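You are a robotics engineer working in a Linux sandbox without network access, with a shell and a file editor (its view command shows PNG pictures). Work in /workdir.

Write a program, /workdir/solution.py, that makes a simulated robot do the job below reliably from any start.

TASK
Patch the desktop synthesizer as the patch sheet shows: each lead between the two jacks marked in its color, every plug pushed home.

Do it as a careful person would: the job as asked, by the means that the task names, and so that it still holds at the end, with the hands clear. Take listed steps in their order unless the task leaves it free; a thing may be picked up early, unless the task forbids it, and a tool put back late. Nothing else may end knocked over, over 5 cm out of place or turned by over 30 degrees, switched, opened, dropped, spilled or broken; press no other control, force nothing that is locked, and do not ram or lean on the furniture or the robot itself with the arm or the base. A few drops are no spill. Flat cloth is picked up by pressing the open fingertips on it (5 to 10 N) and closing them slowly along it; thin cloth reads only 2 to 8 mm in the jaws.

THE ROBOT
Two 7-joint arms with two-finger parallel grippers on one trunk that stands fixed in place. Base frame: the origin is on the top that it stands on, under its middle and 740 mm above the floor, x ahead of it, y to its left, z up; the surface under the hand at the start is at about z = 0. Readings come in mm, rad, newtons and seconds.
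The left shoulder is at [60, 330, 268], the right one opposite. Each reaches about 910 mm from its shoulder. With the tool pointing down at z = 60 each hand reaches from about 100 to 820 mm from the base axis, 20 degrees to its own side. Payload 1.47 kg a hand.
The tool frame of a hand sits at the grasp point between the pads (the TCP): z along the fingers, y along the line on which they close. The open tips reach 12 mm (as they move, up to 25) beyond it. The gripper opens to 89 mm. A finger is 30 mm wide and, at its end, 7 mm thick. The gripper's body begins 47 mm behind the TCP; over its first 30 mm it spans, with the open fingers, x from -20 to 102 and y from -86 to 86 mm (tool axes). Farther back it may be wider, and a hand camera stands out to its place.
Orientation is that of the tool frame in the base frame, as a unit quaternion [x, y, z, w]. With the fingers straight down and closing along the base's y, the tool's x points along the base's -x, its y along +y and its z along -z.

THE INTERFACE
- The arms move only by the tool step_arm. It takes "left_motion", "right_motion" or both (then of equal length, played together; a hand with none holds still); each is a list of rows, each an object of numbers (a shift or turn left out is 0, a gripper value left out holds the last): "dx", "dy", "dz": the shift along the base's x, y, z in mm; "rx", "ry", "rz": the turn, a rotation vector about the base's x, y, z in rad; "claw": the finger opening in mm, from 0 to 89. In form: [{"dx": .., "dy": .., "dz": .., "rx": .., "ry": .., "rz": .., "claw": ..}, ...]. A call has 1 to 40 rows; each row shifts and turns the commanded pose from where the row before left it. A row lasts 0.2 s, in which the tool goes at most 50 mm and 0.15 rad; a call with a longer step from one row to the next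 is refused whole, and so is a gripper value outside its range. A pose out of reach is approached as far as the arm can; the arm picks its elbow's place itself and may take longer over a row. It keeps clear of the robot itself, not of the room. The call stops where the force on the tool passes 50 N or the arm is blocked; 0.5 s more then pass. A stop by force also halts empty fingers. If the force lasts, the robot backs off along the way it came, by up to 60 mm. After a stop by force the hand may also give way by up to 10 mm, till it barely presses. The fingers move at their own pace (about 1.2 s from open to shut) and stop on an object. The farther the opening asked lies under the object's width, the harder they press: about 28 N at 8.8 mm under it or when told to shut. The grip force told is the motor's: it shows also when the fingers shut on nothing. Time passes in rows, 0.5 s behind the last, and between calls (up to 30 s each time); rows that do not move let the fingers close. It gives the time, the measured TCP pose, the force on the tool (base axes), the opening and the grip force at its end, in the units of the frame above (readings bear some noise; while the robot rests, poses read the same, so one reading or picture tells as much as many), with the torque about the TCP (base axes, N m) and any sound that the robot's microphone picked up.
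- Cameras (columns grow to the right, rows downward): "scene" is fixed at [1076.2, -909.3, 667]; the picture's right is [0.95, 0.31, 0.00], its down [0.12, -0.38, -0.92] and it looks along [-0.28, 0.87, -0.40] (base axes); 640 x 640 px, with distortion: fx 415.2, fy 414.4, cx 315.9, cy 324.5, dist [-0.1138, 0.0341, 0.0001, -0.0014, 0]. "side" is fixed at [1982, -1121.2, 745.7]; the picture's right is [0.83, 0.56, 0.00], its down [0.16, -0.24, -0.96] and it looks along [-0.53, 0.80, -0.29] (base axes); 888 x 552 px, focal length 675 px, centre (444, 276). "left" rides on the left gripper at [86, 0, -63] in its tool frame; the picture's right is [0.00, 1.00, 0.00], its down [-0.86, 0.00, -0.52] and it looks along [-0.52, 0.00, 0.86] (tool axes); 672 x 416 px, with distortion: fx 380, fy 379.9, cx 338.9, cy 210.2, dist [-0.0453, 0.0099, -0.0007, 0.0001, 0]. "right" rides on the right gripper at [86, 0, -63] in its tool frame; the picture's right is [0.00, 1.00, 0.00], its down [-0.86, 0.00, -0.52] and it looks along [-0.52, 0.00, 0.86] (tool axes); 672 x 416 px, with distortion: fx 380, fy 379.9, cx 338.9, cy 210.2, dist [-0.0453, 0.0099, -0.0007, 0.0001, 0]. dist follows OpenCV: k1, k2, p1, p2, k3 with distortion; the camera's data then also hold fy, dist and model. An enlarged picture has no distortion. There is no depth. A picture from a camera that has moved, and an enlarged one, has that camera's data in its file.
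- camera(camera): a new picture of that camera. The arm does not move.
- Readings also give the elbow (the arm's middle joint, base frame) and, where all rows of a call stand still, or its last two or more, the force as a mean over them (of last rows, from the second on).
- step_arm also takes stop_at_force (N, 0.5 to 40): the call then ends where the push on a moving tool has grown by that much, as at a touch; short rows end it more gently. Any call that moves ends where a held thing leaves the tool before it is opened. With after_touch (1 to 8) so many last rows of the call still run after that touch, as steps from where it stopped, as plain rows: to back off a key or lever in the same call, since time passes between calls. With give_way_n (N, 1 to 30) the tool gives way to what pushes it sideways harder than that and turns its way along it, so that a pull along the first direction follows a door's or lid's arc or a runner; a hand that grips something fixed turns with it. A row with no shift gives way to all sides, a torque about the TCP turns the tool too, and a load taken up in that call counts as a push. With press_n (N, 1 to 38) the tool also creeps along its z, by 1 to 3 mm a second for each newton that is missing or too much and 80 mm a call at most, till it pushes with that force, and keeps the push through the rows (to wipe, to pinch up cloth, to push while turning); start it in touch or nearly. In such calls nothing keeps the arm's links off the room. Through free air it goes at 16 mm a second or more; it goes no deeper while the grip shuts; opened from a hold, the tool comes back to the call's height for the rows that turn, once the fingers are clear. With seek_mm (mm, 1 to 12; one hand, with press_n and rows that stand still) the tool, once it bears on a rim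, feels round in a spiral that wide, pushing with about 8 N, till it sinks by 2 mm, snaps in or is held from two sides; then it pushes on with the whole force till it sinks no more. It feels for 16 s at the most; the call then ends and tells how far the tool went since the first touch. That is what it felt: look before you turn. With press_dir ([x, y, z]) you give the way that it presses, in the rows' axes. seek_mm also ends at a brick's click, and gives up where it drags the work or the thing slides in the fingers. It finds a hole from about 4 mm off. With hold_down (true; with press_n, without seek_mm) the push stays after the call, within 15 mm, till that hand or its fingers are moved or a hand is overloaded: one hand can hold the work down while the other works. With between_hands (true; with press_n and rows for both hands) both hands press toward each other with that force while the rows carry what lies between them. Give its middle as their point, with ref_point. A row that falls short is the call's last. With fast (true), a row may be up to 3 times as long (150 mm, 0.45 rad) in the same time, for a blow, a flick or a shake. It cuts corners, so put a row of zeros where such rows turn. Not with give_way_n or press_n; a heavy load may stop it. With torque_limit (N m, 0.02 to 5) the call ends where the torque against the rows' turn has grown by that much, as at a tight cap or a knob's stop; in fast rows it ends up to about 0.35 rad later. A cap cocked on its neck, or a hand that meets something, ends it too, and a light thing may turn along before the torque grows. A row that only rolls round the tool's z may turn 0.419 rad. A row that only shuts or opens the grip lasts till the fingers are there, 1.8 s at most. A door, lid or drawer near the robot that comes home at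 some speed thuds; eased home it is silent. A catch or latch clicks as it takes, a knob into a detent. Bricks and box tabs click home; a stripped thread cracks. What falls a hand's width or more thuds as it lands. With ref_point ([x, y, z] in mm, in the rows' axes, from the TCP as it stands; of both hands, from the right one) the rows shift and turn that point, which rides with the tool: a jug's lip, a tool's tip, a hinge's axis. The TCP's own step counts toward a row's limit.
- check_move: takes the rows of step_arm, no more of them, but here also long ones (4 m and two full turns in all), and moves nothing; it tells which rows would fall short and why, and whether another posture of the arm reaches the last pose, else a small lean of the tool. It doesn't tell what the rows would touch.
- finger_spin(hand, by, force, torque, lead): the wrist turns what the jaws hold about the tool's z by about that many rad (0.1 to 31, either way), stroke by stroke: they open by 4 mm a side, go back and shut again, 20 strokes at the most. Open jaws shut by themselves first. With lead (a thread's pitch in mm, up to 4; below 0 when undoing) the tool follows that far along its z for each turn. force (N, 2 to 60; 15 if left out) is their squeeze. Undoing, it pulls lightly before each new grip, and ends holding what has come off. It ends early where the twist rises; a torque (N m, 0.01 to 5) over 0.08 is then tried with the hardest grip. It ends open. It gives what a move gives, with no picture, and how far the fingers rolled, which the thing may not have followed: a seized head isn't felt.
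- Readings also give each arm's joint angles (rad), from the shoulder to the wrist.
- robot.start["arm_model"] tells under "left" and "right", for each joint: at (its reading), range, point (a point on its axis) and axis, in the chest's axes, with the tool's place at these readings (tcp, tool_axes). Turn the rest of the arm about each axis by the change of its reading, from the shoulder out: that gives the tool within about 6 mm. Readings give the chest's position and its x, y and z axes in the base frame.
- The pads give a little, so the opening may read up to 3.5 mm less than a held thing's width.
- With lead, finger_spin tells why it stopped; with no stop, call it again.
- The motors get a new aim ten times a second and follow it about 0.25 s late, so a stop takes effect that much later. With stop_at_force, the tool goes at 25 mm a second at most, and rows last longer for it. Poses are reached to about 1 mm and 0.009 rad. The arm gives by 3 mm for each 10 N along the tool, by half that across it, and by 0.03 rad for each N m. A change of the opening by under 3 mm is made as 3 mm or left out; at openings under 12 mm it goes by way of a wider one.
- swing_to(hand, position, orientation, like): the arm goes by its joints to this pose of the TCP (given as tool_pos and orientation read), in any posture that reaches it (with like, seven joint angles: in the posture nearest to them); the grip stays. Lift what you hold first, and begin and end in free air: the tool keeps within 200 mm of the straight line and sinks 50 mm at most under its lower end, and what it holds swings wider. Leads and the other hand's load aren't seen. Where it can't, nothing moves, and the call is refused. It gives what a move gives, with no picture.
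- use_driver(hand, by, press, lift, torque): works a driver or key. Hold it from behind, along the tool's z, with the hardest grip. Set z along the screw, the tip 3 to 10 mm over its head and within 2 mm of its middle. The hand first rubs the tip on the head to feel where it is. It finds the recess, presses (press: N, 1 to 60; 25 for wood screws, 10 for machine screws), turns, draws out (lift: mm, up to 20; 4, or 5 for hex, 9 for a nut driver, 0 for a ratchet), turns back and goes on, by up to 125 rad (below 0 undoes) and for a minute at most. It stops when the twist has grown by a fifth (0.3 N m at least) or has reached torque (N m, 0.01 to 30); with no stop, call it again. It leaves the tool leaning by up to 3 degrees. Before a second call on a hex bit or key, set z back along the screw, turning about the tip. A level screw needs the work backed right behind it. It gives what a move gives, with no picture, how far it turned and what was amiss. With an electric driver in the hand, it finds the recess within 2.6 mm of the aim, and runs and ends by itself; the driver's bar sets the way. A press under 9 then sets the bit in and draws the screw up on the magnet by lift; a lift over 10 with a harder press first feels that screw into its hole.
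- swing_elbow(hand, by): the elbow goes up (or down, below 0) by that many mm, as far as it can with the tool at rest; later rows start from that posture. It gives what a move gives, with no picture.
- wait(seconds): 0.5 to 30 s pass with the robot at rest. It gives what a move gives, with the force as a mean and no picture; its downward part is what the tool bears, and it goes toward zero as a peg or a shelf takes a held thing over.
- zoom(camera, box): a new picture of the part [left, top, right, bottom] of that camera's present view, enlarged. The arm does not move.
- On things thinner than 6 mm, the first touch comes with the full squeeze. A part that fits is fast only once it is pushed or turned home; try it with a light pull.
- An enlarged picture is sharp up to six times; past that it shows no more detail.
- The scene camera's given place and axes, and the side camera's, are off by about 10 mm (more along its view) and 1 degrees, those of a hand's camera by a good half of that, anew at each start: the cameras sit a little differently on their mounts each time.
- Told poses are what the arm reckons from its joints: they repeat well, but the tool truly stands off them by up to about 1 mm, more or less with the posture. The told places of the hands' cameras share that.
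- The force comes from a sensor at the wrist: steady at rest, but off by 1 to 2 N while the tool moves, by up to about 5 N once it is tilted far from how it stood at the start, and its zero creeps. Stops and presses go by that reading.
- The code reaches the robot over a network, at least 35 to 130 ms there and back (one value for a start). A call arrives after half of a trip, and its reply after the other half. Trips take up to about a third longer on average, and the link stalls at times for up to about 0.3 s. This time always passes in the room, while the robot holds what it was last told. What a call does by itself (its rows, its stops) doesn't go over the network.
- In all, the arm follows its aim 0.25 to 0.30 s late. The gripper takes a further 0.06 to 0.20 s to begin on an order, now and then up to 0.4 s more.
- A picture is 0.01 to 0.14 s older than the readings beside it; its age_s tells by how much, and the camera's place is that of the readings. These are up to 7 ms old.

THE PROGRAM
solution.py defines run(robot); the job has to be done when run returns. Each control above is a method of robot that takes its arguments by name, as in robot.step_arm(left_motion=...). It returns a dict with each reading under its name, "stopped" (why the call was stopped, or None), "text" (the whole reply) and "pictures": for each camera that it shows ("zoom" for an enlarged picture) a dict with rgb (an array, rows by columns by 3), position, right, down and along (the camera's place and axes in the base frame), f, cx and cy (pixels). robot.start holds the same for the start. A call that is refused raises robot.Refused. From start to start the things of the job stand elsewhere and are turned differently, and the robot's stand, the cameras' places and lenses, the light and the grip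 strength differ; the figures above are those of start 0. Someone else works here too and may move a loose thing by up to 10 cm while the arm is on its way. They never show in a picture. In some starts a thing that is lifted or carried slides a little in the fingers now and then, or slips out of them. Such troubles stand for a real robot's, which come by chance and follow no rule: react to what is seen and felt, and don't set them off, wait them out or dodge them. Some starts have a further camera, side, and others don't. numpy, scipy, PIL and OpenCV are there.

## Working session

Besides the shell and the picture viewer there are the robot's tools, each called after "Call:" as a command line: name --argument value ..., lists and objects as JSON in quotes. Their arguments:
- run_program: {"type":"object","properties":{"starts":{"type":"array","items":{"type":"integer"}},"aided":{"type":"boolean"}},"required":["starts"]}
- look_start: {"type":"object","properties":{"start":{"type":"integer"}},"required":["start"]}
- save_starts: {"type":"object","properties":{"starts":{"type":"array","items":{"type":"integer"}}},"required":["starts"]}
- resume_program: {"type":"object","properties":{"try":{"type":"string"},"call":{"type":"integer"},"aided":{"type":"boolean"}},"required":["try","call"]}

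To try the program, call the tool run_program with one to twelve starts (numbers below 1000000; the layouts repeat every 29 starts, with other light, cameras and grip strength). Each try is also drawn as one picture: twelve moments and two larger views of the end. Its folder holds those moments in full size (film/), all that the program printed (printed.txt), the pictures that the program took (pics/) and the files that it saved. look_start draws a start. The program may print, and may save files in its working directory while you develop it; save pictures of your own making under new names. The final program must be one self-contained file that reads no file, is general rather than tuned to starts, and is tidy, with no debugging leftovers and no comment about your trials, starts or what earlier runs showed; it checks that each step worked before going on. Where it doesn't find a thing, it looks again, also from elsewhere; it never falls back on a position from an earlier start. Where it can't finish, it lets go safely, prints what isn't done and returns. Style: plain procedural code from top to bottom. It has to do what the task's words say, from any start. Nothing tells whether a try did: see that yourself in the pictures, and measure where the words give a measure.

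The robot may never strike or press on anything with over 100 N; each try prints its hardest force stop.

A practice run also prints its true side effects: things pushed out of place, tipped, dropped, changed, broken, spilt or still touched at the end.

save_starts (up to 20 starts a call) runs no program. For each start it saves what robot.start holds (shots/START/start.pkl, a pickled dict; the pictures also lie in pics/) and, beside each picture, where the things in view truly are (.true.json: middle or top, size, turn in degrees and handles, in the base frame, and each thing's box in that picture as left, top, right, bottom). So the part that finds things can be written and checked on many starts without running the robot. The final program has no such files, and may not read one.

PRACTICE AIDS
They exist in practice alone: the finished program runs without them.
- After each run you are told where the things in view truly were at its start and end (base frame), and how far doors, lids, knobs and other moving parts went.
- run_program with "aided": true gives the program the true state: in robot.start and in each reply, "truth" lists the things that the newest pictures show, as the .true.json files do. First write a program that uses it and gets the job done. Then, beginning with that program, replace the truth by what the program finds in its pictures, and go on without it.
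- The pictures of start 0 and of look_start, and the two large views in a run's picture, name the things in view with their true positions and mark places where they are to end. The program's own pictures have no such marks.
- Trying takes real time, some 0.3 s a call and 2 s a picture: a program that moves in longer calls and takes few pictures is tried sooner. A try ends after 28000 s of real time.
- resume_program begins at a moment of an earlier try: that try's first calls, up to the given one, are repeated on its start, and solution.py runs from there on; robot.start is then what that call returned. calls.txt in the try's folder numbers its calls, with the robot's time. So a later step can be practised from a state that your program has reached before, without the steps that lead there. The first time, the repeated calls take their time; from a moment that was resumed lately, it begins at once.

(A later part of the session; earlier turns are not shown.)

```bash
cd /workdir && ls && wc -l src/* && cat b.sh d.sh && cat src/a_head.py src/b_arm.py
```

```text
b.sh
d.sh
dev
hv.py
l.sh
ls.sh
mont.py
p.sh
pics
runs
shots
solution.py
src
start0
sv.py
tmp
v.py
   140 src/a_head.py
   154 src/b_arm.py
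   153 src/c_move.py
    86 src/d_cam.py
   114 src/e_synth.py
    74 src/f_sheet.py
    94 src/g_survey.py
   215 src/h_plug.py
   506 src/i_plan.py
   296 src/j_handle.py
   248 src/k_run.py
     9 src/setup_dev.py
  2089 total
#!/bin/sh
cd /workdir; cat src/[a-k]_*.py | grep -v '^ *note[a-z_]*(' > tmp/final.py; cat tmp/final.py "$@" > solution.py
#!/bin/sh
cd /workdir; cat src/[a-k]_*.py dev/truth.py dev/notes.py "$@" > solution.py; python3 -c "import ast;ast.parse(open('solution.py').read())"
"""Patch the desktop synthesizer as its patch sheet shows.

Lengths are in mm.  The synthesizer's frame has u along the modules and v toward its back.
"""
from collections import namedtuple
from types import SimpleNamespace

import cv2
import numpy as np
from scipy.optimize import least_squares, linear_sum_assignment
from scipy.spatial.transform import Rotation

HANDS = ("left", "right")
UP = np.array([0.0, 0.0, 1.0])

# The synthesizer: eight modules side by side, with their jacks as (name, u, v).
MODULES = [("CLOCK", "HALF", None, "OUT"), ("STEPS", "CLOCK", "GATE", "PITCH"),
           ("VOICE", "PITCH", "PULSE", "RAMP"), ("SHAPER", "GATE", None, "OUT"),
           ("FILTER", "IN", "SWEEP", "OUT"), ("AMP", "IN", "LEVEL", "OUT"),
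           ("WOBBLE", "RATE", None, "OUT"), ("DELAY", "IN", None, "OUT")]
MODULE_RGB = np.array([(215, 210, 205), (30, 30, 32), (205, 170, 100), (215, 210, 205),
                       (135, 30, 30), (30, 30, 32), (30, 110, 120), (160, 180, 200)], float)
JACK_SLOTS = [(module, row) for module in range(8) for row in range(3) if MODULES[module][row + 1]]
JACK_NAMES = [MODULES[module][0] + " " + MODULES[module][row + 1] for module, row in JACK_SLOTS]
JACKS = np.array([(-200 + 54 * module + 22 * (row == 1), 8 - 32 * row, 0) for module, row in JACK_SLOTS], float)
SYNTH_HALF = np.array([225.0, 80.0])
PANEL_HEIGHT = 50.0
KNOB_V, KNOB_RADIUS, KNOB_HEIGHT = 41.0, 7.5, 12.0  # two on each module, 13 mm from its middle

# The sheet on its easel, and where on its face the panel is drawn.
SHEET_HALF_WIDTH, SHEET_DEPTH, SHEET_HEIGHT = 210.0, 156.0, 265.0
SHEET_LEAN = np.radians(60)
DRAWING_SCALE, DRAWING_MIDDLE = 0.921, 211.0

# The colours of dots and leads, as shares of the paper's white.
COLOURS = dict(red=(0.75, 0.13, 0.07), orange=(0.95, 0.49, 0.06), yellow=(0.98, 0.87, 0.07),
               green=(0.18, 0.70, 0.24), blue=(0.14, 0.38, 0.90), purple=(0.48, 0.20, 0.72),
               pink=(0.95, 0.49, 0.72), white=(1.0, 1.0, 1.0))
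UNMARKED = (0.13, 0.12, 0.10)
BACKGROUNDS = [(0.79, 0.67, 0.50), (0.79, 0.62, 0.38), (0.18, 0.18, 0.19), (0.1, 0.1, 0.1)]  # wood, its shade, felt, black

# A lead: a cable between two plugs.  A plug's point is where it is gripped, its axis points to its tip.
CABLE_LENGTH, TRACE_STEP, LEAST_HEIGHT = 250.0, 8.0, 6.0
BARREL_RADIUS, PIN_RADIUS, PIN_LENGTH, POINT_TO_TIP, POINT_TO_CABLE = 5.5, 1.75, 14.0, 27.0, 22.0
LOOSE_END_REACH, LOOSE_END_DIP = 215.0, np.radians(17)  # how the other plug lies when one is seated
HANGS_BEHIND, HANGS_BELOW = 65.0, 285.0  # where its tip hangs from the fingertips
BOARD_HEIGHT, BOARD_LENGTH, BOARD_MARGINS = 8.5, 370.0, (38.0, 13.0)  # beyond a plug's point, and beside it

# Points of the tool, and a held plug's tilt from the fingers' way: as picked (each with a cost), and once it stands.
FINGERTIPS, PINCH, PINCH_TO_TIP = np.array([0.0, 0.0, 25.0]), np.array([-11.0, 0.0, 22.0]), 32.0
GRIP_TILTS, UPRIGHT_TILT = ((np.radians(55), 0.0), (np.radians(66), 1.0)), np.radians(20)
ROLLS = (0.0, 0.3, -0.3, 0.6, -0.6)  # of a grip round the plug
JACK_YAWS = np.radians(np.arange(0, 360, 20))
HOPELESS = 8.0

# An arm as capsules (link, from, to, radius), for the right arm upright, from its shoulder.
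ARM_CAPSULES = [
    (0, (0, 0, -268), (0, 0, -240), 62), (0, (0, 0, -215), (0, 0, -110), 52), (1, (0, 0, -75), (0, 0, -35), 50),
    (1, (0, -18, 0), (0, 70, 0), 52), (2, (0, 72, 35), (0, 72, 100), 54), (2, (0, 35, 107), (0, -10, 115), 52),
    (3, (0, 0, 155), (0, 0, 200), 48), (3, (17, 0, 231), (35, 0, 262), 48), (3, (52, 25, 293), (52, -70, 293), 48),
    (4, (33, -78, 318), (-25, -78, 395), 46), (4, (-25, -39, 402), (-25, 0, 410), 46),
    (5, (-25, 0, 445), (-25, 0, 510), 45), (5, (-25, -35, 540), (-25, -70, 590), 38),
    (6, (-25, -65, 635), (-25, 35, 635), 42), (6, (-63, 0, 635), (-101, 0, 615), 42),
    (6, (-101, 0, 650), (-101, 0, 730), 44)]
# A nearly shut gripper with its camera, as spheres (x, y, z, radius) in the tool frame.
FINGER_SPHERES = [(x, y, z, 7.5) for x in (-7.5, 7.5) for y in (-11, 11) for z in (16, 3, -10)]
FINGER_SPHERES += [(x, y, 23.2, 1.5) for x in (-13.5, 13.5) for y in (-15, 15)]
GRIPPER_SPHERES = [(0, -18, -28, 17), (0, 18, -28, 17), (0, -22, -64, 26), (0, 22, -64, 26), (0, -18, -95, 32),
                   (0, 18, -95, 32), (0, 0, -130, 44), (-44, 0, -98, 26), (89, 0, -79, 22), (60, 0, -102, 13)]
MAST_SPHERES = [(0, 0, 30, 48)] + [(-105 * k / 22, 0, 35 * k, 26) for k in range(2, 22)] + [(-105, 0, 770, 65)]
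FOOT_RADIUS = 63.0
LINK_MARGIN, GRIPPER_MARGIN, LIMIT_MARGIN = 14.0, 4.0, 0.07
SELF_MARGIN, FINGER_SWEEP = 16.0, 10.0  # the robot keeps about this far from itself, and farther beside its fingers
CLUTTER_HEIGHT = 98.0
ARCH_HEIGHT, HOVER_HEIGHT = 190.0, 215.0
PARKED = np.array([0.8, -0.1, -1.7, 1.7, 0.1, 1.44, 0.0])  # high up and out to the arm's own side

SEARCH_PLACES = [(-300, -70), (300, -70), (0, -170), (0, 0), (-300, -280), (300, -280), (-450, 60), (450, 60)]  # u, v
ESCAPES = [(-30, 0), (-30, 0), (0, 35), (0, -70), (80, 35), (0, 40), (-40, -80), (-40, 40), (0, 0)]  # ahead, aside
OPENING = 19.0
FIRM_WIDTH = 10.75  # a narrower grip has only the barrel's upper side

Station = namedtuple("Station", "place yaw lean roll", defaults=[0.0, 0.0])  # the fingertips and the tool's angles
S = SimpleNamespace()  # what the program knows so far


class Setback(Exception):
    """A step did not work."""


# ---------------------------------------------------------------- geometry

def unit(v):
    return v / (np.linalg.norm(v, axis=-1, keepdims=True) + 1e-12)


def turn(vector):
    return Rotation.from_rotvec(vector).as_matrix()


def heading(yaw):
    return np.stack([np.cos(yaw), np.sin(yaw), np.zeros_like(yaw, float)], -1)


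def yaw_of(v):
    return np.arctan2(v[..., 1], v[..., 0])


def wrap(angle):
    return (angle + np.pi) % (2 * np.pi) - np.pi


def frame(origin, yaw):
    return SimpleNamespace(origin=np.array(origin, float), yaw=yaw, axes=turn(UP * yaw))


def to_base(f, points):
    return np.asarray(points, float) @ f.axes.T + f.origin


def to_frame(f, points):
    return (np.asarray(points, float) - f.origin) @ f.axes


def tool_axes(yaw, lean, roll=0.0):
    """Fingers down, camera toward yaw; a positive lean points the fingers toward the camera's side."""
    return Rotation.from_euler("ZXY", [yaw, roll, -lean]).as_matrix() * [1, -1, -1]


def between(start, end, step=20.0, step_angle=0.08):
    """Poses (position, axes) in even steps from start (left out) to end."""
    shift = end[0] - start[0]
    spin = Rotation.from_matrix(end[1] @ start[1].T).as_rotvec()
    n = int(max(1, np.ceil(np.linalg.norm(shift) / step), np.ceil(np.linalg.norm(spin) / step_angle)))
    return [(start[0] + shift * k / n, turn(spin * k / n) @ start[1]) for k in range(1, n + 1)]


def shifted(pose, shift):
    return pose[0] + shift, pose[1]


# ---------------------------------------------------------------- arm model

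def make_arm(start, hand):
    """The arm's joint axes and its covering spheres, for all joints at zero."""
    model = start["arm_model"][hand]
    chest_axes, chest = np.array(start["chest axes"], float), np.array(start["chest position"], float)
    arm = SimpleNamespace(hand=hand, limits=np.array(model["range"]),
                          points=np.array(model["point"]) @ chest_axes + chest,
                          axes=unit(np.array(model["axis"]) @ chest_axes))
    turns, shifts = link_frames(arm, -np.array(model["at"]))
    turns, shifts = turns[0], shifts[0]
    arm.points = np.einsum("kij,kj->ki", turns[:7], arm.points) + shifts[:7]
    arm.axes = np.einsum("kij,kj->ki", turns[:7], arm.axes)
    arm.tcp = turns[7] @ (np.array(model["tcp"]) @ chest_axes + chest) + shifts[7]
    arm.tool = Rotation.from_matrix(turns[7] @ (np.array(model["tool_axes"]) @ chest_axes).T).as_matrix()
    mirror = np.array([1, 1 if hand == "right" else -1, 1])
    spheres = []
    for link, a, b, radius in ARM_CAPSULES:
        count = int(np.ceil(np.linalg.norm(np.subtract(b, a)) / 40)) + 1
        margin = LINK_MARGIN if link > 2 else GRIPPER_MARGIN
        spheres += [(link, *(arm.points[0] + mirror * p), radius, margin, 0) for p in np.linspace(a, b, count)]
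    for group, margin in ((GRIPPER_SPHERES, GRIPPER_MARGIN), (FINGER_SPHERES, 0)):
        spheres += [(7, *(arm.tcp + arm.tool @ s[:3]), s[3], margin, FINGER_SWEEP * (s[1] != 0)) for s in group]
    spheres = np.array(spheres)
    arm.link, arm.centres = spheres[:, 0].astype(int), spheres[:, 1:4]
    arm.radius = spheres[:, 4]
    arm.padded, arm.shy = arm.radius + spheres[:, 5], arm.radius + spheres[:, 6] + SELF_MARGIN
    arm.moving = (arm.link > 1) | (np.linalg.norm((arm.centres - arm.points[0])[:, :2], axis=1) > 30)
    return arm


def link_frames(arm, q):
    """Turns and shifts of the base and the seven links, for each row of joint angles."""
    q = np.atleast_2d(q)
    cross = np.cross(np.eye(3), arm.axes[:, None])
    joint = (np.eye(3) + np.sin(q)[..., None, None] * cross + (1 - np.cos(q))[..., None, None] * (cross @ cross))
    turns, shifts = np.empty((len(q), 8, 3, 3)), np.zeros((len(q), 8, 3))
    turns[:, 0] = np.eye(3)
    for k in range(7):
        turns[:, k + 1] = turns[:, k] @ joint[:, k]
        shifts[:, k + 1] = shifts[:, k] + (turns[:, k] - turns[:, k + 1]) @ arm.points[k]
    return turns, shifts


def tool_pose(arm, q):
    turns, shifts = link_frames(arm, q)
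    return turns[0, 7] @ arm.tcp + shifts[0, 7], turns[0, 7] @ arm.tool


def solve_joints(arm, q, pose, rounds):
    """Least joint motion from each row of q to the pose; also tells which rows got there."""
    q = np.array(np.atleast_2d(q), float)
    for left in range(rounds, -1, -1):
        turns, shifts = link_frames(arm, q)
        tcp = turns[:, 7] @ arm.tcp + shifts[:, 7]
        spin = Rotation.from_matrix(pose[1] @ (turns[:, 7] @ arm.tool).transpose(0, 2, 1)).as_rotvec()
        error = np.c_[(pose[0] - tcp) / 300, spin]
        if left == 0 or np.abs(error).max() < 1e-3:
            return q, np.abs(error).max(1) < 4e-3
        axes = np.einsum("nkij,kj->nki", turns[:, :7], arm.axes)
        points = np.einsum("nkij,kj->nki", turns[:, :7], arm.points) + shifts[:, :7]
        jacobian = np.concatenate([np.cross(axes, tcp[:, None] - points) / 300, axes], 2)
        gram = jacobian.transpose(0, 2, 1) @ jacobian + 1e-4 * np.eye(6)
        step = (jacobian @ np.linalg.solve(gram, error[..., None]))[..., 0]
        step *= np.minimum(1, 0.35 / (np.abs(step).max(1, keepdims=True) + 1e-9))
        q = np.clip(q + step, arm.limits[:, 0], arm.limits[:, 1])


def sphere_centres(arm, q):
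    turns, shifts = link_frames(arm, q)
    return np.einsum("nkij,kj->nki", turns[:, arm.link], arm.centres) + shifts[:, arm.link]


def pair_distances(a, b):
    squares = (a ** 2).sum(-1)[..., :, None] + (b ** 2).sum(-1)[..., None, :] - 2 * a @ np.swapaxes(b, -1, -2)
    return np.sqrt(np.maximum(squares, 0))


def box_distance(points, low, high):
    outside = np.maximum(np.array(low) - points, points - np.array(high))
    return np.linalg.norm(np.maximum(outside, 0), axis=-1) + np.minimum(outside.max(-1), 0)


def sheet_distance(points):
    p = to_frame(S.sheet, points)
    face = p[..., 2] * np.cos(SHEET_LEAN) - p[..., 1] * np.sin(SHEET_LEAN)
    return np.maximum(face, box_distance(p, (-SHEET_HALF_WIDTH, -4, -50),
                                         (SHEET_HALF_WIDTH, SHEET_DEPTH, SHEET_HEIGHT))) - 6


def room_at(points):
    """Distance from points to the nearest thing that stands on the table."""
    posts = np.array(MAST_SPHERES, float)
    room = (pair_distances(points, posts[:, :3]) - posts[:, 3]).min(-1)
    if S.synth is not None:
        p = to_frame(S.synth, points)
        room = np.minimum(room, box_distance(p, (*-SYNTH_HALF, -99), (*SYNTH_HALF, 0)))
        from_middle = np.abs(p[..., 0] + 189 - 54 * np.clip((p[..., 0] + 216) // 54, 0, 7))
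        from_knob = np.hypot(from_middle - 13, p[..., 1] - KNOB_V) - KNOB_RADIUS
        room = np.minimum(room, np.maximum(from_knob, p[..., 2] - KNOB_HEIGHT) - 1)
        for jack in S.seated:
            room = np.minimum(room, box_distance(p, JACKS[jack], JACKS[jack] + 32 * UP) - 6.5)
    return room if S.sheet is None else np.minimum(room, sheet_distance(points))


def clearance(arm, q, other=None, floor=0.0):
    """Room left round the arm in each posture, with the other arm as it stands or in the posture given."""
    centres = sphere_centres(arm, q)[:, arm.moving]
    link, radius = arm.link[arm.moving], arm.radius[arm.moving]
    lowest = np.select([link == 7, link > 2], [floor, max(floor, CLUTTER_HEIGHT)], 0)
    room = np.minimum(centres[..., 2] - lowest, room_at(centres)) - arm.padded[arm.moving]
    other_arm = S.arms[other_hand(arm.hand)]
    others = sphere_centres(other_arm, joints(other_arm.hand) if other is None else other)[0]
    apart = (pair_distances(centres, others) - other_arm.radius - 4).min(-1)
    far = link >= 5
    column = pair_distances(centres[:, far], arm.centres[~arm.moving]) - arm.radius[~arm.moving]
    apart[:, far] = np.minimum(apart[:, far], column.min(-1))
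    for outer, inner in ((far, link <= 2), (link == 7, (link == 3) | (link == 4))):
        own = pair_distances(centres[:, outer], centres[:, inner]) - radius[inner]
        apart[:, outer] = np.minimum(apart[:, outer], own.min(-1))
    return np.minimum(room, apart - arm.shy[arm.moving]).min(1)


def limit_margin(arm, q):
    return np.minimum(q - arm.limits[:, 0], arm.limits[:, 1] - q).min(-1)


def first_guesses(arm, positions, count):
    """Postures to start solving from: count different ones for each run of positions."""
    seeds = np.random.default_rng(0).uniform([-1.3, -0.6, -1.3, 0.9, -0.8, 0.5, 0], [1.3, 1.0, 1.3, 2.7, 0.8, 2.0, 0], (count, 7))
    seeds[:, 6] = np.linspace(-2.6, 2.6, count)
    seeds = np.tile(seeds, (len(positions) // count, 1))
    seeds[:, 0] += yaw_of(positions - arm.points[0]) * np.sign(arm.axes[0, 2])
    return seeds


def postures(arm, pose, other=None, floor=0.0, count=48):
    """Clear, elbow-up postures that reach the pose, the roomiest first."""
    q, reached = solve_joints(arm, first_guesses(arm, np.tile(pose[0], (count, 1)), count), pose, 30)
    q = q[reached & (limit_margin(arm, q) > 0.12) & (q[:, 5] > 0.2)]
    if len(q):
        q = q[clearance(arm, q, other, floor) > 0]
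    return q[np.argsort(awkwardness(arm, q))] if len(q) else q


def awkwardness(arm, q):
    """Grows as the elbow hangs, the shoulder turns to the front, or a joint nears a limit or a singular pose."""
    turns, shifts = link_frames(arm, q)
    elbow = turns[:, 3] @ arm.points[3] + shifts[:, 3]
    return (np.interp(limit_margin(arm, q), (0, 0.15, 0.7), (4, 1.1, 0)) + (560 - elbow[:, 2]) / 300
            + np.maximum(0, 0.6 - np.abs(q[:, 5])) * 2 + 0.1 * q[:, 4] ** 2 + 0.03 * q[:, 2] ** 2
            + np.maximum(0, 0.3 - q[:, 0]) * 0.5)
```

```bash
cd /workdir && cat src/c_move.py src/d_cam.py
```

```text
# ---------------------------------------------------------------- moving

def other_hand(hand):
    return HANDS[hand == "left"]


def joints(hand):
    return np.array(S.reading[hand + "_joint angles"], float)


def pose_now(hand):
    return (np.array(S.reading[hand + "_tool_pos"], float),
            Rotation.from_quat(S.reading[hand + "_orientation"]).as_matrix())


def force_now(hand):
    return np.array(S.reading[hand + "_wrist_force"], float)


def command(name, **arguments):
    S.reading = getattr(S.robot, name)(**arguments)
    S.heard |= {sound for sound in ("snap", "pop", "thud") if sound in S.reading["text"].partition("heard")[2]}
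    return S.reading


def step_rows(hand, rows, **options):
    """Play rows; tells why they were stopped, or None."""
    for first in range(0, len(rows), 40):
        if command("step_arm", **{hand + "_motion": rows[first:first + 40]}, **options)["stopped"]:
            return S.reading["stopped"]
    return None


def set_grip(hand, opening):
    step_rows(hand, [{"claw": float(opening)}])


def rows_along(path):
    return [dict(zip(("dx", "dy", "dz", "rx", "ry", "rz"),
                     np.r_[b[0] - a[0], Rotation.from_matrix(b[1] @ a[1].T).as_rotvec()].tolist()))
            for a, b in zip(path, path[1:])]


def glide(hand, poses, step=25.0, **options):
    """Move the tool along straight lines through the poses; tells why it was stopped, or None."""
    path = [pose_now(hand)]
    for pose in poses:
        path += between(path[-1], pose, step, min(0.12, step / 150))
    return step_rows(hand, rows_along(path), **options)


def falls_short(hand, way, ends):
    """Whether the robot itself finds that, after the poses of the way, the hand would not reach all those of the ends."""
    rows = rows_along([pose_now(hand), *way[::len(way) // 36 + 1], *ends])
    try:
        told = S.robot.check_move(**{hand + "_motion": rows})["text"]
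    except S.robot.Refused:
        return False
    short = [int(word) for word in told.split("(")[0].replace(",", " ").split() if word.isdigit()]
    note_if(short, "check", told[-150:])
    return max(short, default=0) > len(rows) - len(ends)


def find_route(arm, start, goal, floor, seed):
    """Joint postures from start to goal with clear straight moves between them (two random trees)."""
    ends = clearance(arm, [start, goal], floor=floor)
    least = min(0.0, ends.min() - 3)

    def clear(a, b):
        count = int(np.abs(b - a).max() / 0.04) + 2
        return clearance(arm, np.linspace(a, b, count), floor=floor).min() >= least

    if clear(start, goal):
        return [goal]
    random = np.random.default_rng(seed)
    low = np.maximum(np.minimum(start, goal) - 1.0, arm.limits[:, 0] + 0.1)
    high = np.minimum(np.maximum(start, goal) + 1.0, arm.limits[:, 1] - 0.1)
    trees = [[[start]], [[goal]]]
    for attempt in range(500):
        grown, met = trees[attempt % 2], trees[1 - attempt % 2]
        aim = random.uniform(low, high)
        branch = min(grown, key=lambda b: np.linalg.norm(b[-1] - aim))
        node = branch[-1] + (aim - branch[-1]) * min(1, 0.7 / np.linalg.norm(aim - branch[-1]))
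        if not clear(branch[-1], node):
            continue
        grown.append(branch + [node])
        facing = min(met, key=lambda b: np.linalg.norm(b[-1] - node))
        if clear(node, facing[-1]):
            route = (grown[-1] + facing[::-1])[::1 - 2 * (attempt % 2)]
            short, at = [], 0
            while at < len(route) - 1:
                at = next(k for k in range(len(route) - 1, at, -1) if k == at + 1 or clear(route[at], route[k]))
                short.append(route[at])
            return short
    return None


def swing(hand, goal):
    """One straight move of the joints, in pieces short enough for swing_to."""
    arm, start = S.arms[hand], joints(hand)
    pieces = int(np.ceil((np.abs(goal - start) / [0.35, 0.28, 0.4, 0.35, 0.5, 0.4, 0.7]).max()))
    for q in np.linspace(start, goal, pieces + 1)[1:]:
        if not (swing_piece(hand, q) or swing_piece(hand, (joints(hand) + q) / 2) and swing_piece(hand, q)):
            pose = tool_pose(arm, q)
            if glide(hand, [pose]) or np.linalg.norm(pose_now(hand)[0] - pose[0]) > 20:
                raise Setback("the arm does not go that way")


def swing_piece(hand, q):
    """Tells whether the robot agreed to go to the posture."""
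    position, axes = tool_pose(S.arms[hand], q)
    try:
        command("swing_to", hand=hand, position=position.tolist(),
                orientation=Rotation.from_matrix(axes).as_quat().tolist(), like=q.tolist())
    except S.robot.Refused:
        note("refused", (10 * joints(hand)).round(), (10 * q).round())
        return False
    if S.reading["stopped"]:
        raise Setback("a swing was stopped: " + S.reading["stopped"])
    return True


def travel(hand, goal, floor=None):
    """Take the empty hand through free air to a posture."""
    for seed in range(3):
        route = find_route(S.arms[hand], joints(hand), goal, floor or S.free_height, seed)
        if route is None:
            continue
        try:
            for q in route:
                swing(hand, q)
            if np.abs(joints(hand) - goal).max() < 0.35:
                return
        except Setback as setback:
            print("Trying another way:", setback)
    raise Setback("no free way for the %s arm" % hand)


def travel_to_pose(hand, pose, floor=None):
    """Take the empty hand to a pose in a comfortable posture near its present one; tells whether there is one."""
    arm = S.arms[hand]
    options = postures(arm, pose, floor=floor or S.free_height)
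    if len(options):
        cost = awkwardness(arm, options) + 0.25 * np.linalg.norm(options - joints(hand), axis=1)
        travel(hand, options[cost.argmin()], floor)
    return len(options) > 0


def park(hand):
    if np.abs(joints(hand) - PARKED).max() > 0.35:
        travel(hand, PARKED)


# ---------------------------------------------------------------- cameras

CAMERA_IN_TOOL = np.array([86.0, 0.0, -63.0])
CAMERA_TILT = np.radians(31.1)
MOUNT_SPREAD = np.array([5, 5, 8, 0.009, 0.009, 0.009])  # how far a camera may sit from its told place
POSE_SPREAD = np.array([0.5, 0.5, 0.5, 0.0015, 0.0015, 0.0015])  # and the hand from its own


def make_view(hand, picture):
    """A picture without distortion, with the camera's told place."""
    rgb, f, centre = picture["rgb"], picture["f"], np.array([picture["cx"], picture["cy"]])
    if "dist" in picture:
        told = np.array([[f, 0, centre[0]], [0, picture["fy"], centre[1]], [0, 0, 1]])
        square = np.array([[f, 0, centre[0]], [0, f, centre[1]], [0, 0, 1]])
        rgb = cv2.undistort(rgb, told, np.array(picture["dist"], float), None, square)
    axes = Rotation.from_matrix(np.c_[picture["right"], picture["down"], picture["along"]]).as_matrix()
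    return SimpleNamespace(hand=hand, rgb=rgb, f=f, centre=centre, told=(np.array(picture["position"], float), axes),
                           tool=pose_now(hand))


def camera_pose(view, mount=None):
    """The camera's place, corrected by how it truly sits on its mount."""
    mount = S.mount[view.hand] if mount is None else mount
    position, axes = view.told
    return position + axes @ mount[:3], axes @ turn(mount[3:])


def project(view, points, mount=None):
    position, axes = camera_pose(view, mount)
    d = (np.asarray(points, float) - position) @ axes
    return view.centre + view.f * d[..., :2] / np.maximum(d[..., 2:], 1e-3)


def ray(view, pixel):
    position, axes = camera_pose(view)
    return position, unit(axes @ np.r_[(np.asarray(pixel) - view.centre) / view.f, 1])


def in_picture(view, points, border=0):
    pixels = project(view, points)
    return ((pixels >= border) & (pixels <= np.array(view.rgb.shape[1::-1]) - 1 - border)).all(-1)


def sample(view, points, image=None):
    """The picture's values at a grid of points in space."""
    pixels = np.clip(project(view, points), -9999, 9999).astype(np.float32)
    return cv2.remap(view.rgb if image is None else image, pixels[..., 0], pixels[..., 1], cv2.INTER_LINEAR,
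                     borderMode=cv2.BORDER_REPLICATE)


def grid(origin, across, along, half_across, half_along, pitch):
    """Points on a plane: columns run along 'across', rows along 'along'."""
    a = np.arange(-round(half_across / pitch), round(half_across / pitch) + 1) * pitch
    b = np.arange(-round(half_along / pitch), round(half_along / pitch) + 1) * pitch
    return origin + a[None, :, None] * across + b[:, None, None] * along


def look(hand):
    command("wait", seconds=0.5)
    view = make_view(hand, S.robot.camera(camera=hand)["pictures"][hand])
    S.lens[hand] = (view.f, view.centre, view.rgb.shape)
    return view


def look_closer(hand, points, border=12):
    """An enlarged picture of the part of the view that holds the points."""
    command("wait", seconds=0.5)
    f, centre, shape = S.lens[hand]
    position, axes = pose_now(hand)
    c, s = np.cos(CAMERA_TILT), np.sin(CAMERA_TILT)
    view = SimpleNamespace(hand=hand, f=f, centre=centre,
                           told=(position + axes @ CAMERA_IN_TOOL, axes @ [[0, -c, -s], [1, 0, 0], [0, -s, c]]))
    pixels, size = project(view, points), np.array(shape[1::-1])
    low = np.clip(pixels.min(0) - border, 0, size - 60)
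    high = np.clip(pixels.max(0) + border, low + 60, size)
    box = [int(x) for x in (*low, *high)]
    return make_view(hand, S.robot.zoom(camera=hand, box=box)["pictures"]["zoom"])


def viewpoint(target, yaw, slant, distance):
    """Tool pose whose camera stands toward yaw from the target and looks at it, slant away from straight down."""
    axes = tool_axes(yaw, CAMERA_TILT - slant)
    camera = target + distance * (np.sin(slant) * heading(yaw) + np.cos(slant) * UP)
    return camera - axes @ CAMERA_IN_TOOL, axes
```

```bash
cd /workdir && cat src/e_synth.py src/f_sheet.py src/g_survey.py
```

```text
# ---------------------------------------------------------------- finding the synthesizer

def panel_pattern(pitch):
    """The panel as seen from above, rows from its front to its back."""
    points = grid(np.zeros(3), heading(0), heading(np.pi / 2), SYNTH_HALF[0] + 6, SYNTH_HALF[1] + 6, pitch)
    u, v = points[..., 0], points[..., 1]
    pattern = MODULE_RGB[np.clip((u + 216) // 54, 0, 7).astype(int)]
    pattern[(np.abs(u) > 216) | (np.abs(v) > 72)] = (40, 28, 22)
    pattern[(np.abs(u) > SYNTH_HALF[0]) | (np.abs(v) > SYNTH_HALF[1] + 1)] = (185, 140, 90)
    return pattern.astype(np.float32)


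def synth_guesses(views, centre, reach, yaws):
    """Places where the pictures look like the panel, the best first."""
    pitch, found = 4.0, []
    pattern = panel_pattern(pitch)
    blurred = [cv2.GaussianBlur(view.rgb, (0, 0), 1.0) for view in views]
    for yaw in yaws:
        points = grid(np.r_[centre[:2], PANEL_HEIGHT], heading(yaw), heading(yaw + np.pi / 2),
                      reach + SYNTH_HALF[0], reach + SYNTH_HALF[1], pitch)
        score = sum(np.maximum(0, cv2.matchTemplate(sample(view, points, image).astype(np.float32), pattern,
                                                    cv2.TM_CCOEFF_NORMED)) ** 2
                    for view, image in zip(views, blurred))
        row, column = np.unravel_index(score.argmax(), score.shape)
        found.append((score.max(), frame(points[row + len(pattern) // 2, column + pattern.shape[1] // 2], yaw)))
    guesses = []
    for _, guess in sorted(found, key=lambda item: -item[0]):
        if all(abs(wrap(guess.yaw - g.yaw)) > 0.2 for g in guesses):
            guesses.append(guess)
    return guesses[:4]


def jack_pattern(jack, pitch, blur):
    """A jack from above: hole, nut and a printed ring that stands out from its module."""
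    radius = np.linalg.norm(grid(np.zeros(3), heading(0), heading(np.pi / 2), 7.5, 7.5, pitch), axis=-1)
    light = MODULE_RGB[JACK_SLOTS[jack][0]].mean() > 128
    pattern = np.select([radius < 2, radius < 4.3, radius < 6.2], [0, 0.5, 0 if light else 1], 0.8 if light else 0.1)
    return cv2.GaussianBlur(pattern.astype(np.float32), (0, 0), blur / pitch)


def peak_of(score):
    """Row and column of the highest value, to a fraction of a cell; None at the border."""
    row, column = np.unravel_index(score.argmax(), score.shape)
    if not (0 < row < score.shape[0] - 1 and 0 < column < score.shape[1] - 1):
        return None
    lines = score[row - 1:row + 2, column], score[row, column - 1:column + 2]
    return np.array([row, column]) + [0.5 * (a - c) / (a - 2 * b + c - 1e-9) for a, b, c in lines]


def spot_jacks(view, synth, reach):
    """The pixel of each free jack that shows within reach of where it is expected."""
    grey = cv2.cvtColor(view.rgb, cv2.COLOR_RGB2GRAY).astype(np.float32)
    places, spots, pitch = to_base(synth, JACKS), {}, 0.4
    for jack in set(np.flatnonzero(in_picture(view, places, 8))) - set(S.seated):
        pixel_size = np.linalg.norm(places[jack] - view.told[0]) / view.f
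        points = grid(places[jack], synth.axes[:, 0], synth.axes[:, 1], reach + 7.5, reach + 7.5, pitch)
        score = cv2.matchTemplate(sample(view, points, grey), jack_pattern(jack, pitch, 0.3 + 0.6 * pixel_size),
                                  cv2.TM_CCOEFF_NORMED)
        peak = peak_of(score)
        if peak is not None and score.max() > (0.68 if pixel_size > 0.25 else 0.58):
            offset = (peak[::-1] - (len(score) - 1) / 2) * pitch
            spots[jack] = project(view, places[jack] + synth.axes[:, :2] @ offset)
    return spots


def spot_errors(view, spots, synth, mount=None):
    """How far each spotted jack lies from its expected pixel, in mm at the jack."""
    places = to_base(synth, JACKS[list(spots)])
    size = np.linalg.norm(places - view.told[0], axis=1, keepdims=True) / view.f
    return (project(view, places, mount) - list(spots.values())) * size


def nudged(synth, change):
    return frame(synth.origin + [change[0], change[1], 0], synth.yaw + change[2] / 200)


def fit_synth(view, guess, reaches=(20, 6)):
    """The synthesizer's place that fits the jacks in the picture, and the jacks that agree with it."""
    synth, spots = guess, {}
    for reach in reaches:
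        spots = spot_jacks(view, synth, reach)
        if len(spots) < 3:
            return guess, {}
        fit = least_squares(lambda x: spot_errors(view, spots, nudged(synth, x)).ravel(), np.zeros(3), loss="soft_l1")
        synth = nudged(synth, fit.x)
    errors = np.linalg.norm(spot_errors(view, spots, synth), axis=1)
    return synth, {jack: spots[jack] for jack, error in zip(spots, errors) if error < 2.5}


def find_synth(views, centre=(330, 0), reach=300, yaws=np.radians(np.arange(0, 360, 4))):
    """The synthesizer's place and the jacks seen on it, from the picture that shows it best."""
    fits = [fit_synth(view, guess) for guess in synth_guesses(views, centre, reach, yaws) for view in views]
    return max(fits, key=lambda fit: len(fit[1]))


def calibrate(views):
    """Fit the cameras' mounts and the synthesizer's place to the jacks; each picture's own place is a little unsure."""
    seen = [(view, spots) for view in views for spots in [fit_synth(view, S.synth)[1]] if spots]
    if min(sum(view.hand == hand for view, _ in seen) for hand in HANDS) < 3:
        return False

    def mounts(x):
        return dict(zip(HANDS, x[3:15].reshape(2, 6) * MOUNT_SPREAD))

    def misfit(x):
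        synth, mount, own = nudged(S.synth, x), mounts(x), x[15:].reshape(-1, 6) * POSE_SPREAD
        errors = [spot_errors(*pair, synth, mount[pair[0].hand] + shift).ravel() for pair, shift in zip(seen, own)]
        return np.r_[np.arcsinh(np.concatenate(errors) / 0.2), x[3:]]

    fit = least_squares(misfit, np.zeros(15 + 6 * len(seen)))
    S.synth, S.mount = nudged(S.synth, fit.x), mounts(fit.x)
    note("calibrated", len(seen), S.synth.origin, *[np.r_[x[:3], 1000 * x[3:]] for x in S.mount.values()], "own", fit.x[15:].std())
    return np.median(np.abs(fit.fun)) < 1.5

# ---------------------------------------------------------------- reading the sheet

def sheet_slope(sheet):
    return sheet.axes @ [0, np.cos(SHEET_LEAN), np.sin(SHEET_LEAN)]


def on_sheet(sheet, across, up):
    return sheet.origin + np.multiply.outer(across, sheet.axes[:, 0]) + np.multiply.outer(up, sheet_slope(sheet))


def sheet_pattern(pitch):
    """The sheet's face without its dots and words: paper, the drawn modules and the legend's swatches."""
    points = grid(np.array([0, 155.0, 0]), heading(0), heading(np.pi / 2), 205, 145, pitch)
    across, up = points[..., 0], points[..., 1]
    u, v = across / DRAWING_SCALE, (up - DRAWING_MIDDLE) / DRAWING_SCALE
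    pattern = MODULE_RGB[np.clip((u + 216) // 54, 0, 7).astype(int)]
    pattern[(np.abs(u) > 216) | (np.abs(v) > 74)] = MODULE_RGB[0]
    pattern[(np.abs(np.abs(across + 76) - 103) < 22) & (np.abs(up - 71) < 59)] *= 0.55
    return cv2.GaussianBlur(pattern.astype(np.float32), (0, 0), 0.7)


def match_sheet(views, guess, yaws, backs, reach, pitch):
    """The best place for the sheet among the yaws and backward shifts, up to reach sideways, and its score."""
    pattern, best = sheet_pattern(pitch), (0.0, guess)
    for yaw in yaws:
        for back in backs:
            sheet = frame(to_base(guess, [0, back, 0]), guess.yaw + yaw)
            points = grid(on_sheet(sheet, 0.0, 155.0), sheet.axes[:, 0], sheet_slope(sheet), 205 + reach, 145, pitch)
            score = np.mean([np.maximum(0, cv2.matchTemplate(sample(view, points).astype(np.float32), pattern,
                                                             cv2.TM_CCOEFF_NORMED)[0]) ** 2 for view in views], 0)
            if score.max() > best[0]:
                aside = (score.argmax() - (len(score) - 1) / 2) * pitch
                best = score.max(), frame(to_base(sheet, [aside, 0, 0]), sheet.yaw)
    return np.sqrt(best[0]), best[1]


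def fit_sheet(views, guess):
    for yaw_step, back_step, pitch in ((0.04, 7, 3.0), (0.012, 2, 1.5)):
        steps = np.arange(-3, 4)
        score, guess = match_sheet(views, guess, steps * yaw_step, steps * back_step, 4 * back_step + 4, pitch)
    return score, guess


def find_sheet(views):
    """The sheet stands somewhere behind the synthesizer and faces about the same way."""
    behind = frame(S.synth.origin * [1, 1, 0], S.synth.yaw)
    _, guess = match_sheet(views, behind, np.arange(-7, 8) * 0.08, np.arange(70, 380, 14), 240, 6.0)
    return fit_sheet(views, guess)


def mean_colour(view, sheet, across, up, radius):
    return np.median(sample(view, grid(on_sheet(sheet, across, up), sheet.axes[:, 0], sheet_slope(sheet),
                                       radius, radius, 0.8)).reshape(-1, 3), 0)


def read_sheet(view, sheet):
    """The pair of jacks for each colour, or None where the dots are not all plain to see."""
    across, up = JACKS[:, 0] * DRAWING_SCALE, DRAWING_MIDDLE + JACKS[:, 1] * DRAWING_SCALE
    if not in_picture(view, on_sheet(sheet, across, up), 6).all():
        return None
    shades = np.array([*COLOURS.values(), UNMARKED])
    patch = {}
    for jack in range(len(JACKS)):
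        paper = np.max([mean_colour(view, sheet, across[jack], height, 2) for height in (136.5, 283.0)], 0)
        seen = mean_colour(view, sheet, across[jack], up[jack], 2.4) / np.maximum(paper, 1)
        gain = np.clip(shades @ seen / (shades ** 2).sum(1), 0.65, 1.4)
        misfit = np.linalg.norm(seen - gain[:, None] * shades, axis=1)
        if misfit.min() > 0.3:
            return None
        if misfit.argmin() < len(COLOURS):
            patch.setdefault(list(COLOURS)[misfit.argmin()], []).append(jack)
    return patch if patch and all(len(jacks) == 2 for jacks in patch.values()) else None


# ---------------------------------------------------------------- getting to know the table

def survey():
    """Find the synthesizer and the sheet from high above; gives the pictures that showed them."""
    for hand in HANDS:
        position, axes = pose_now(hand)
        if position[2] < 330:
            glide(hand, [(np.r_[position[:2], 335], axes)])
    for x, y, height in ((320, 200, 650), (260, 150, 700), (400, 260, 620)):
        for hand in sorted(HANDS, key=lambda h: abs(pose_now(h)[0][1])):
            travel_to_pose(hand, viewpoint(np.array([x, y if hand == "left" else -y, 0]), 0, 0, height))
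        views = [look(hand) for hand in HANDS]
        synth, spots = find_synth(views)
        if len(spots) < 8:
            continue
        S.synth = synth
        score, sheet = find_sheet(views)
        if score > 0.4:
            S.sheet, S.free_height = sheet, ARCH_HEIGHT
            return views
    raise Setback("the synthesizer and its sheet were not found")


def look_from(hand, target, yaw, slant, distance):
    """A list with the picture from that viewpoint, empty where the hand cannot get there."""
    return [look(hand)] if travel_to_pose(hand, viewpoint(target, yaw, slant, distance)) else []


def look_round(target, twist=0.0):
    """Pictures of a place from three sides, by the hand that has it at a good distance."""
    for hand in sorted(HANDS, key=lambda h: abs(np.linalg.norm(target - foot_of(h)) - 400)):
        park(other_hand(hand))
        outward = yaw_of(target - foot_of(hand)) + twist
        views = [view for yaw in (-0.9, 0, 0.9) for view in look_from(hand, target, outward + yaw, 0.28, 430)]
        if len(views) > 1:
            return views
    return []


def look_nearer(hand):
    """A list with the picture from much nearer along the line of sight, empty where the hand cannot get there."""
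    here = station_now(hand)
    sight = pose_now(hand)[1] @ [-np.sin(CAMERA_TILT), 0, np.cos(CAMERA_TILT)]
    near = here._replace(place=here.place + sight * (PANEL_HEIGHT + 65 - here.place[2]) / sight[2])
    if not can_follow(hand, way_through(hand, [here, near])):
        return []
    go_along(hand, [near], 40)
    view = look(hand)
    go_along(hand, [here], 40)
    return [view]


def panel_views(hand, twist, near=False):
    u = np.clip(to_frame(S.synth, [400, foot_of(hand)[1] / 3, 0])[0], -100, 100)
    target = to_base(S.synth, [u, -24, 0])
    views = []
    for yaw, slant, distance in ((-1.4, 0.5, 380), (-0.5, 0.6, 400), (0.4, 0.25, 360), (1.4, 0.5, 380)):
        seen = look_from(hand, target, yaw_of(target - foot_of(hand)) + yaw + twist, slant, distance)
        views += seen + (look_nearer(hand) if seen and near and slant > 0.4 else [])
    return views


def calibrate_hands():
    """Let each hand look at the panel from several sides, till its camera is known well; gives the pictures."""
    for twist in (0.0, 0.3, -0.3):
        views = []
        for hand in HANDS:
            park(other_hand(hand))
            set_grip(hand, OPENING)
            views += panel_views(hand, twist, near=True)
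        if calibrate(views):
            return views
        survey()
    raise Setback("the jacks could not be measured")


def read_patch():
    """Read the sheet until two pictures agree."""
    readings = []
    for hand in HANDS[::-1]:
        park(other_hand(hand))
        for aside, slant in ((0.15, 0.65), (-0.15, 0.55), (0.45, 0.7), (-0.45, 0.7)):
            for view in look_from(hand, on_sheet(S.sheet, 0.0, 255.0), S.sheet.yaw - np.pi / 2 + aside, slant, 420):
                score, sheet = fit_sheet([view], S.sheet)
                if score < 0.45:
                    score, sheet = find_sheet([view])
                if score < 0.45:
                    continue
                S.sheet, patch = sheet, read_sheet(view, sheet)
                if patch and patch in readings:
                    return patch
                readings.append(patch)
    raise Setback("the sheet could not be read")
```

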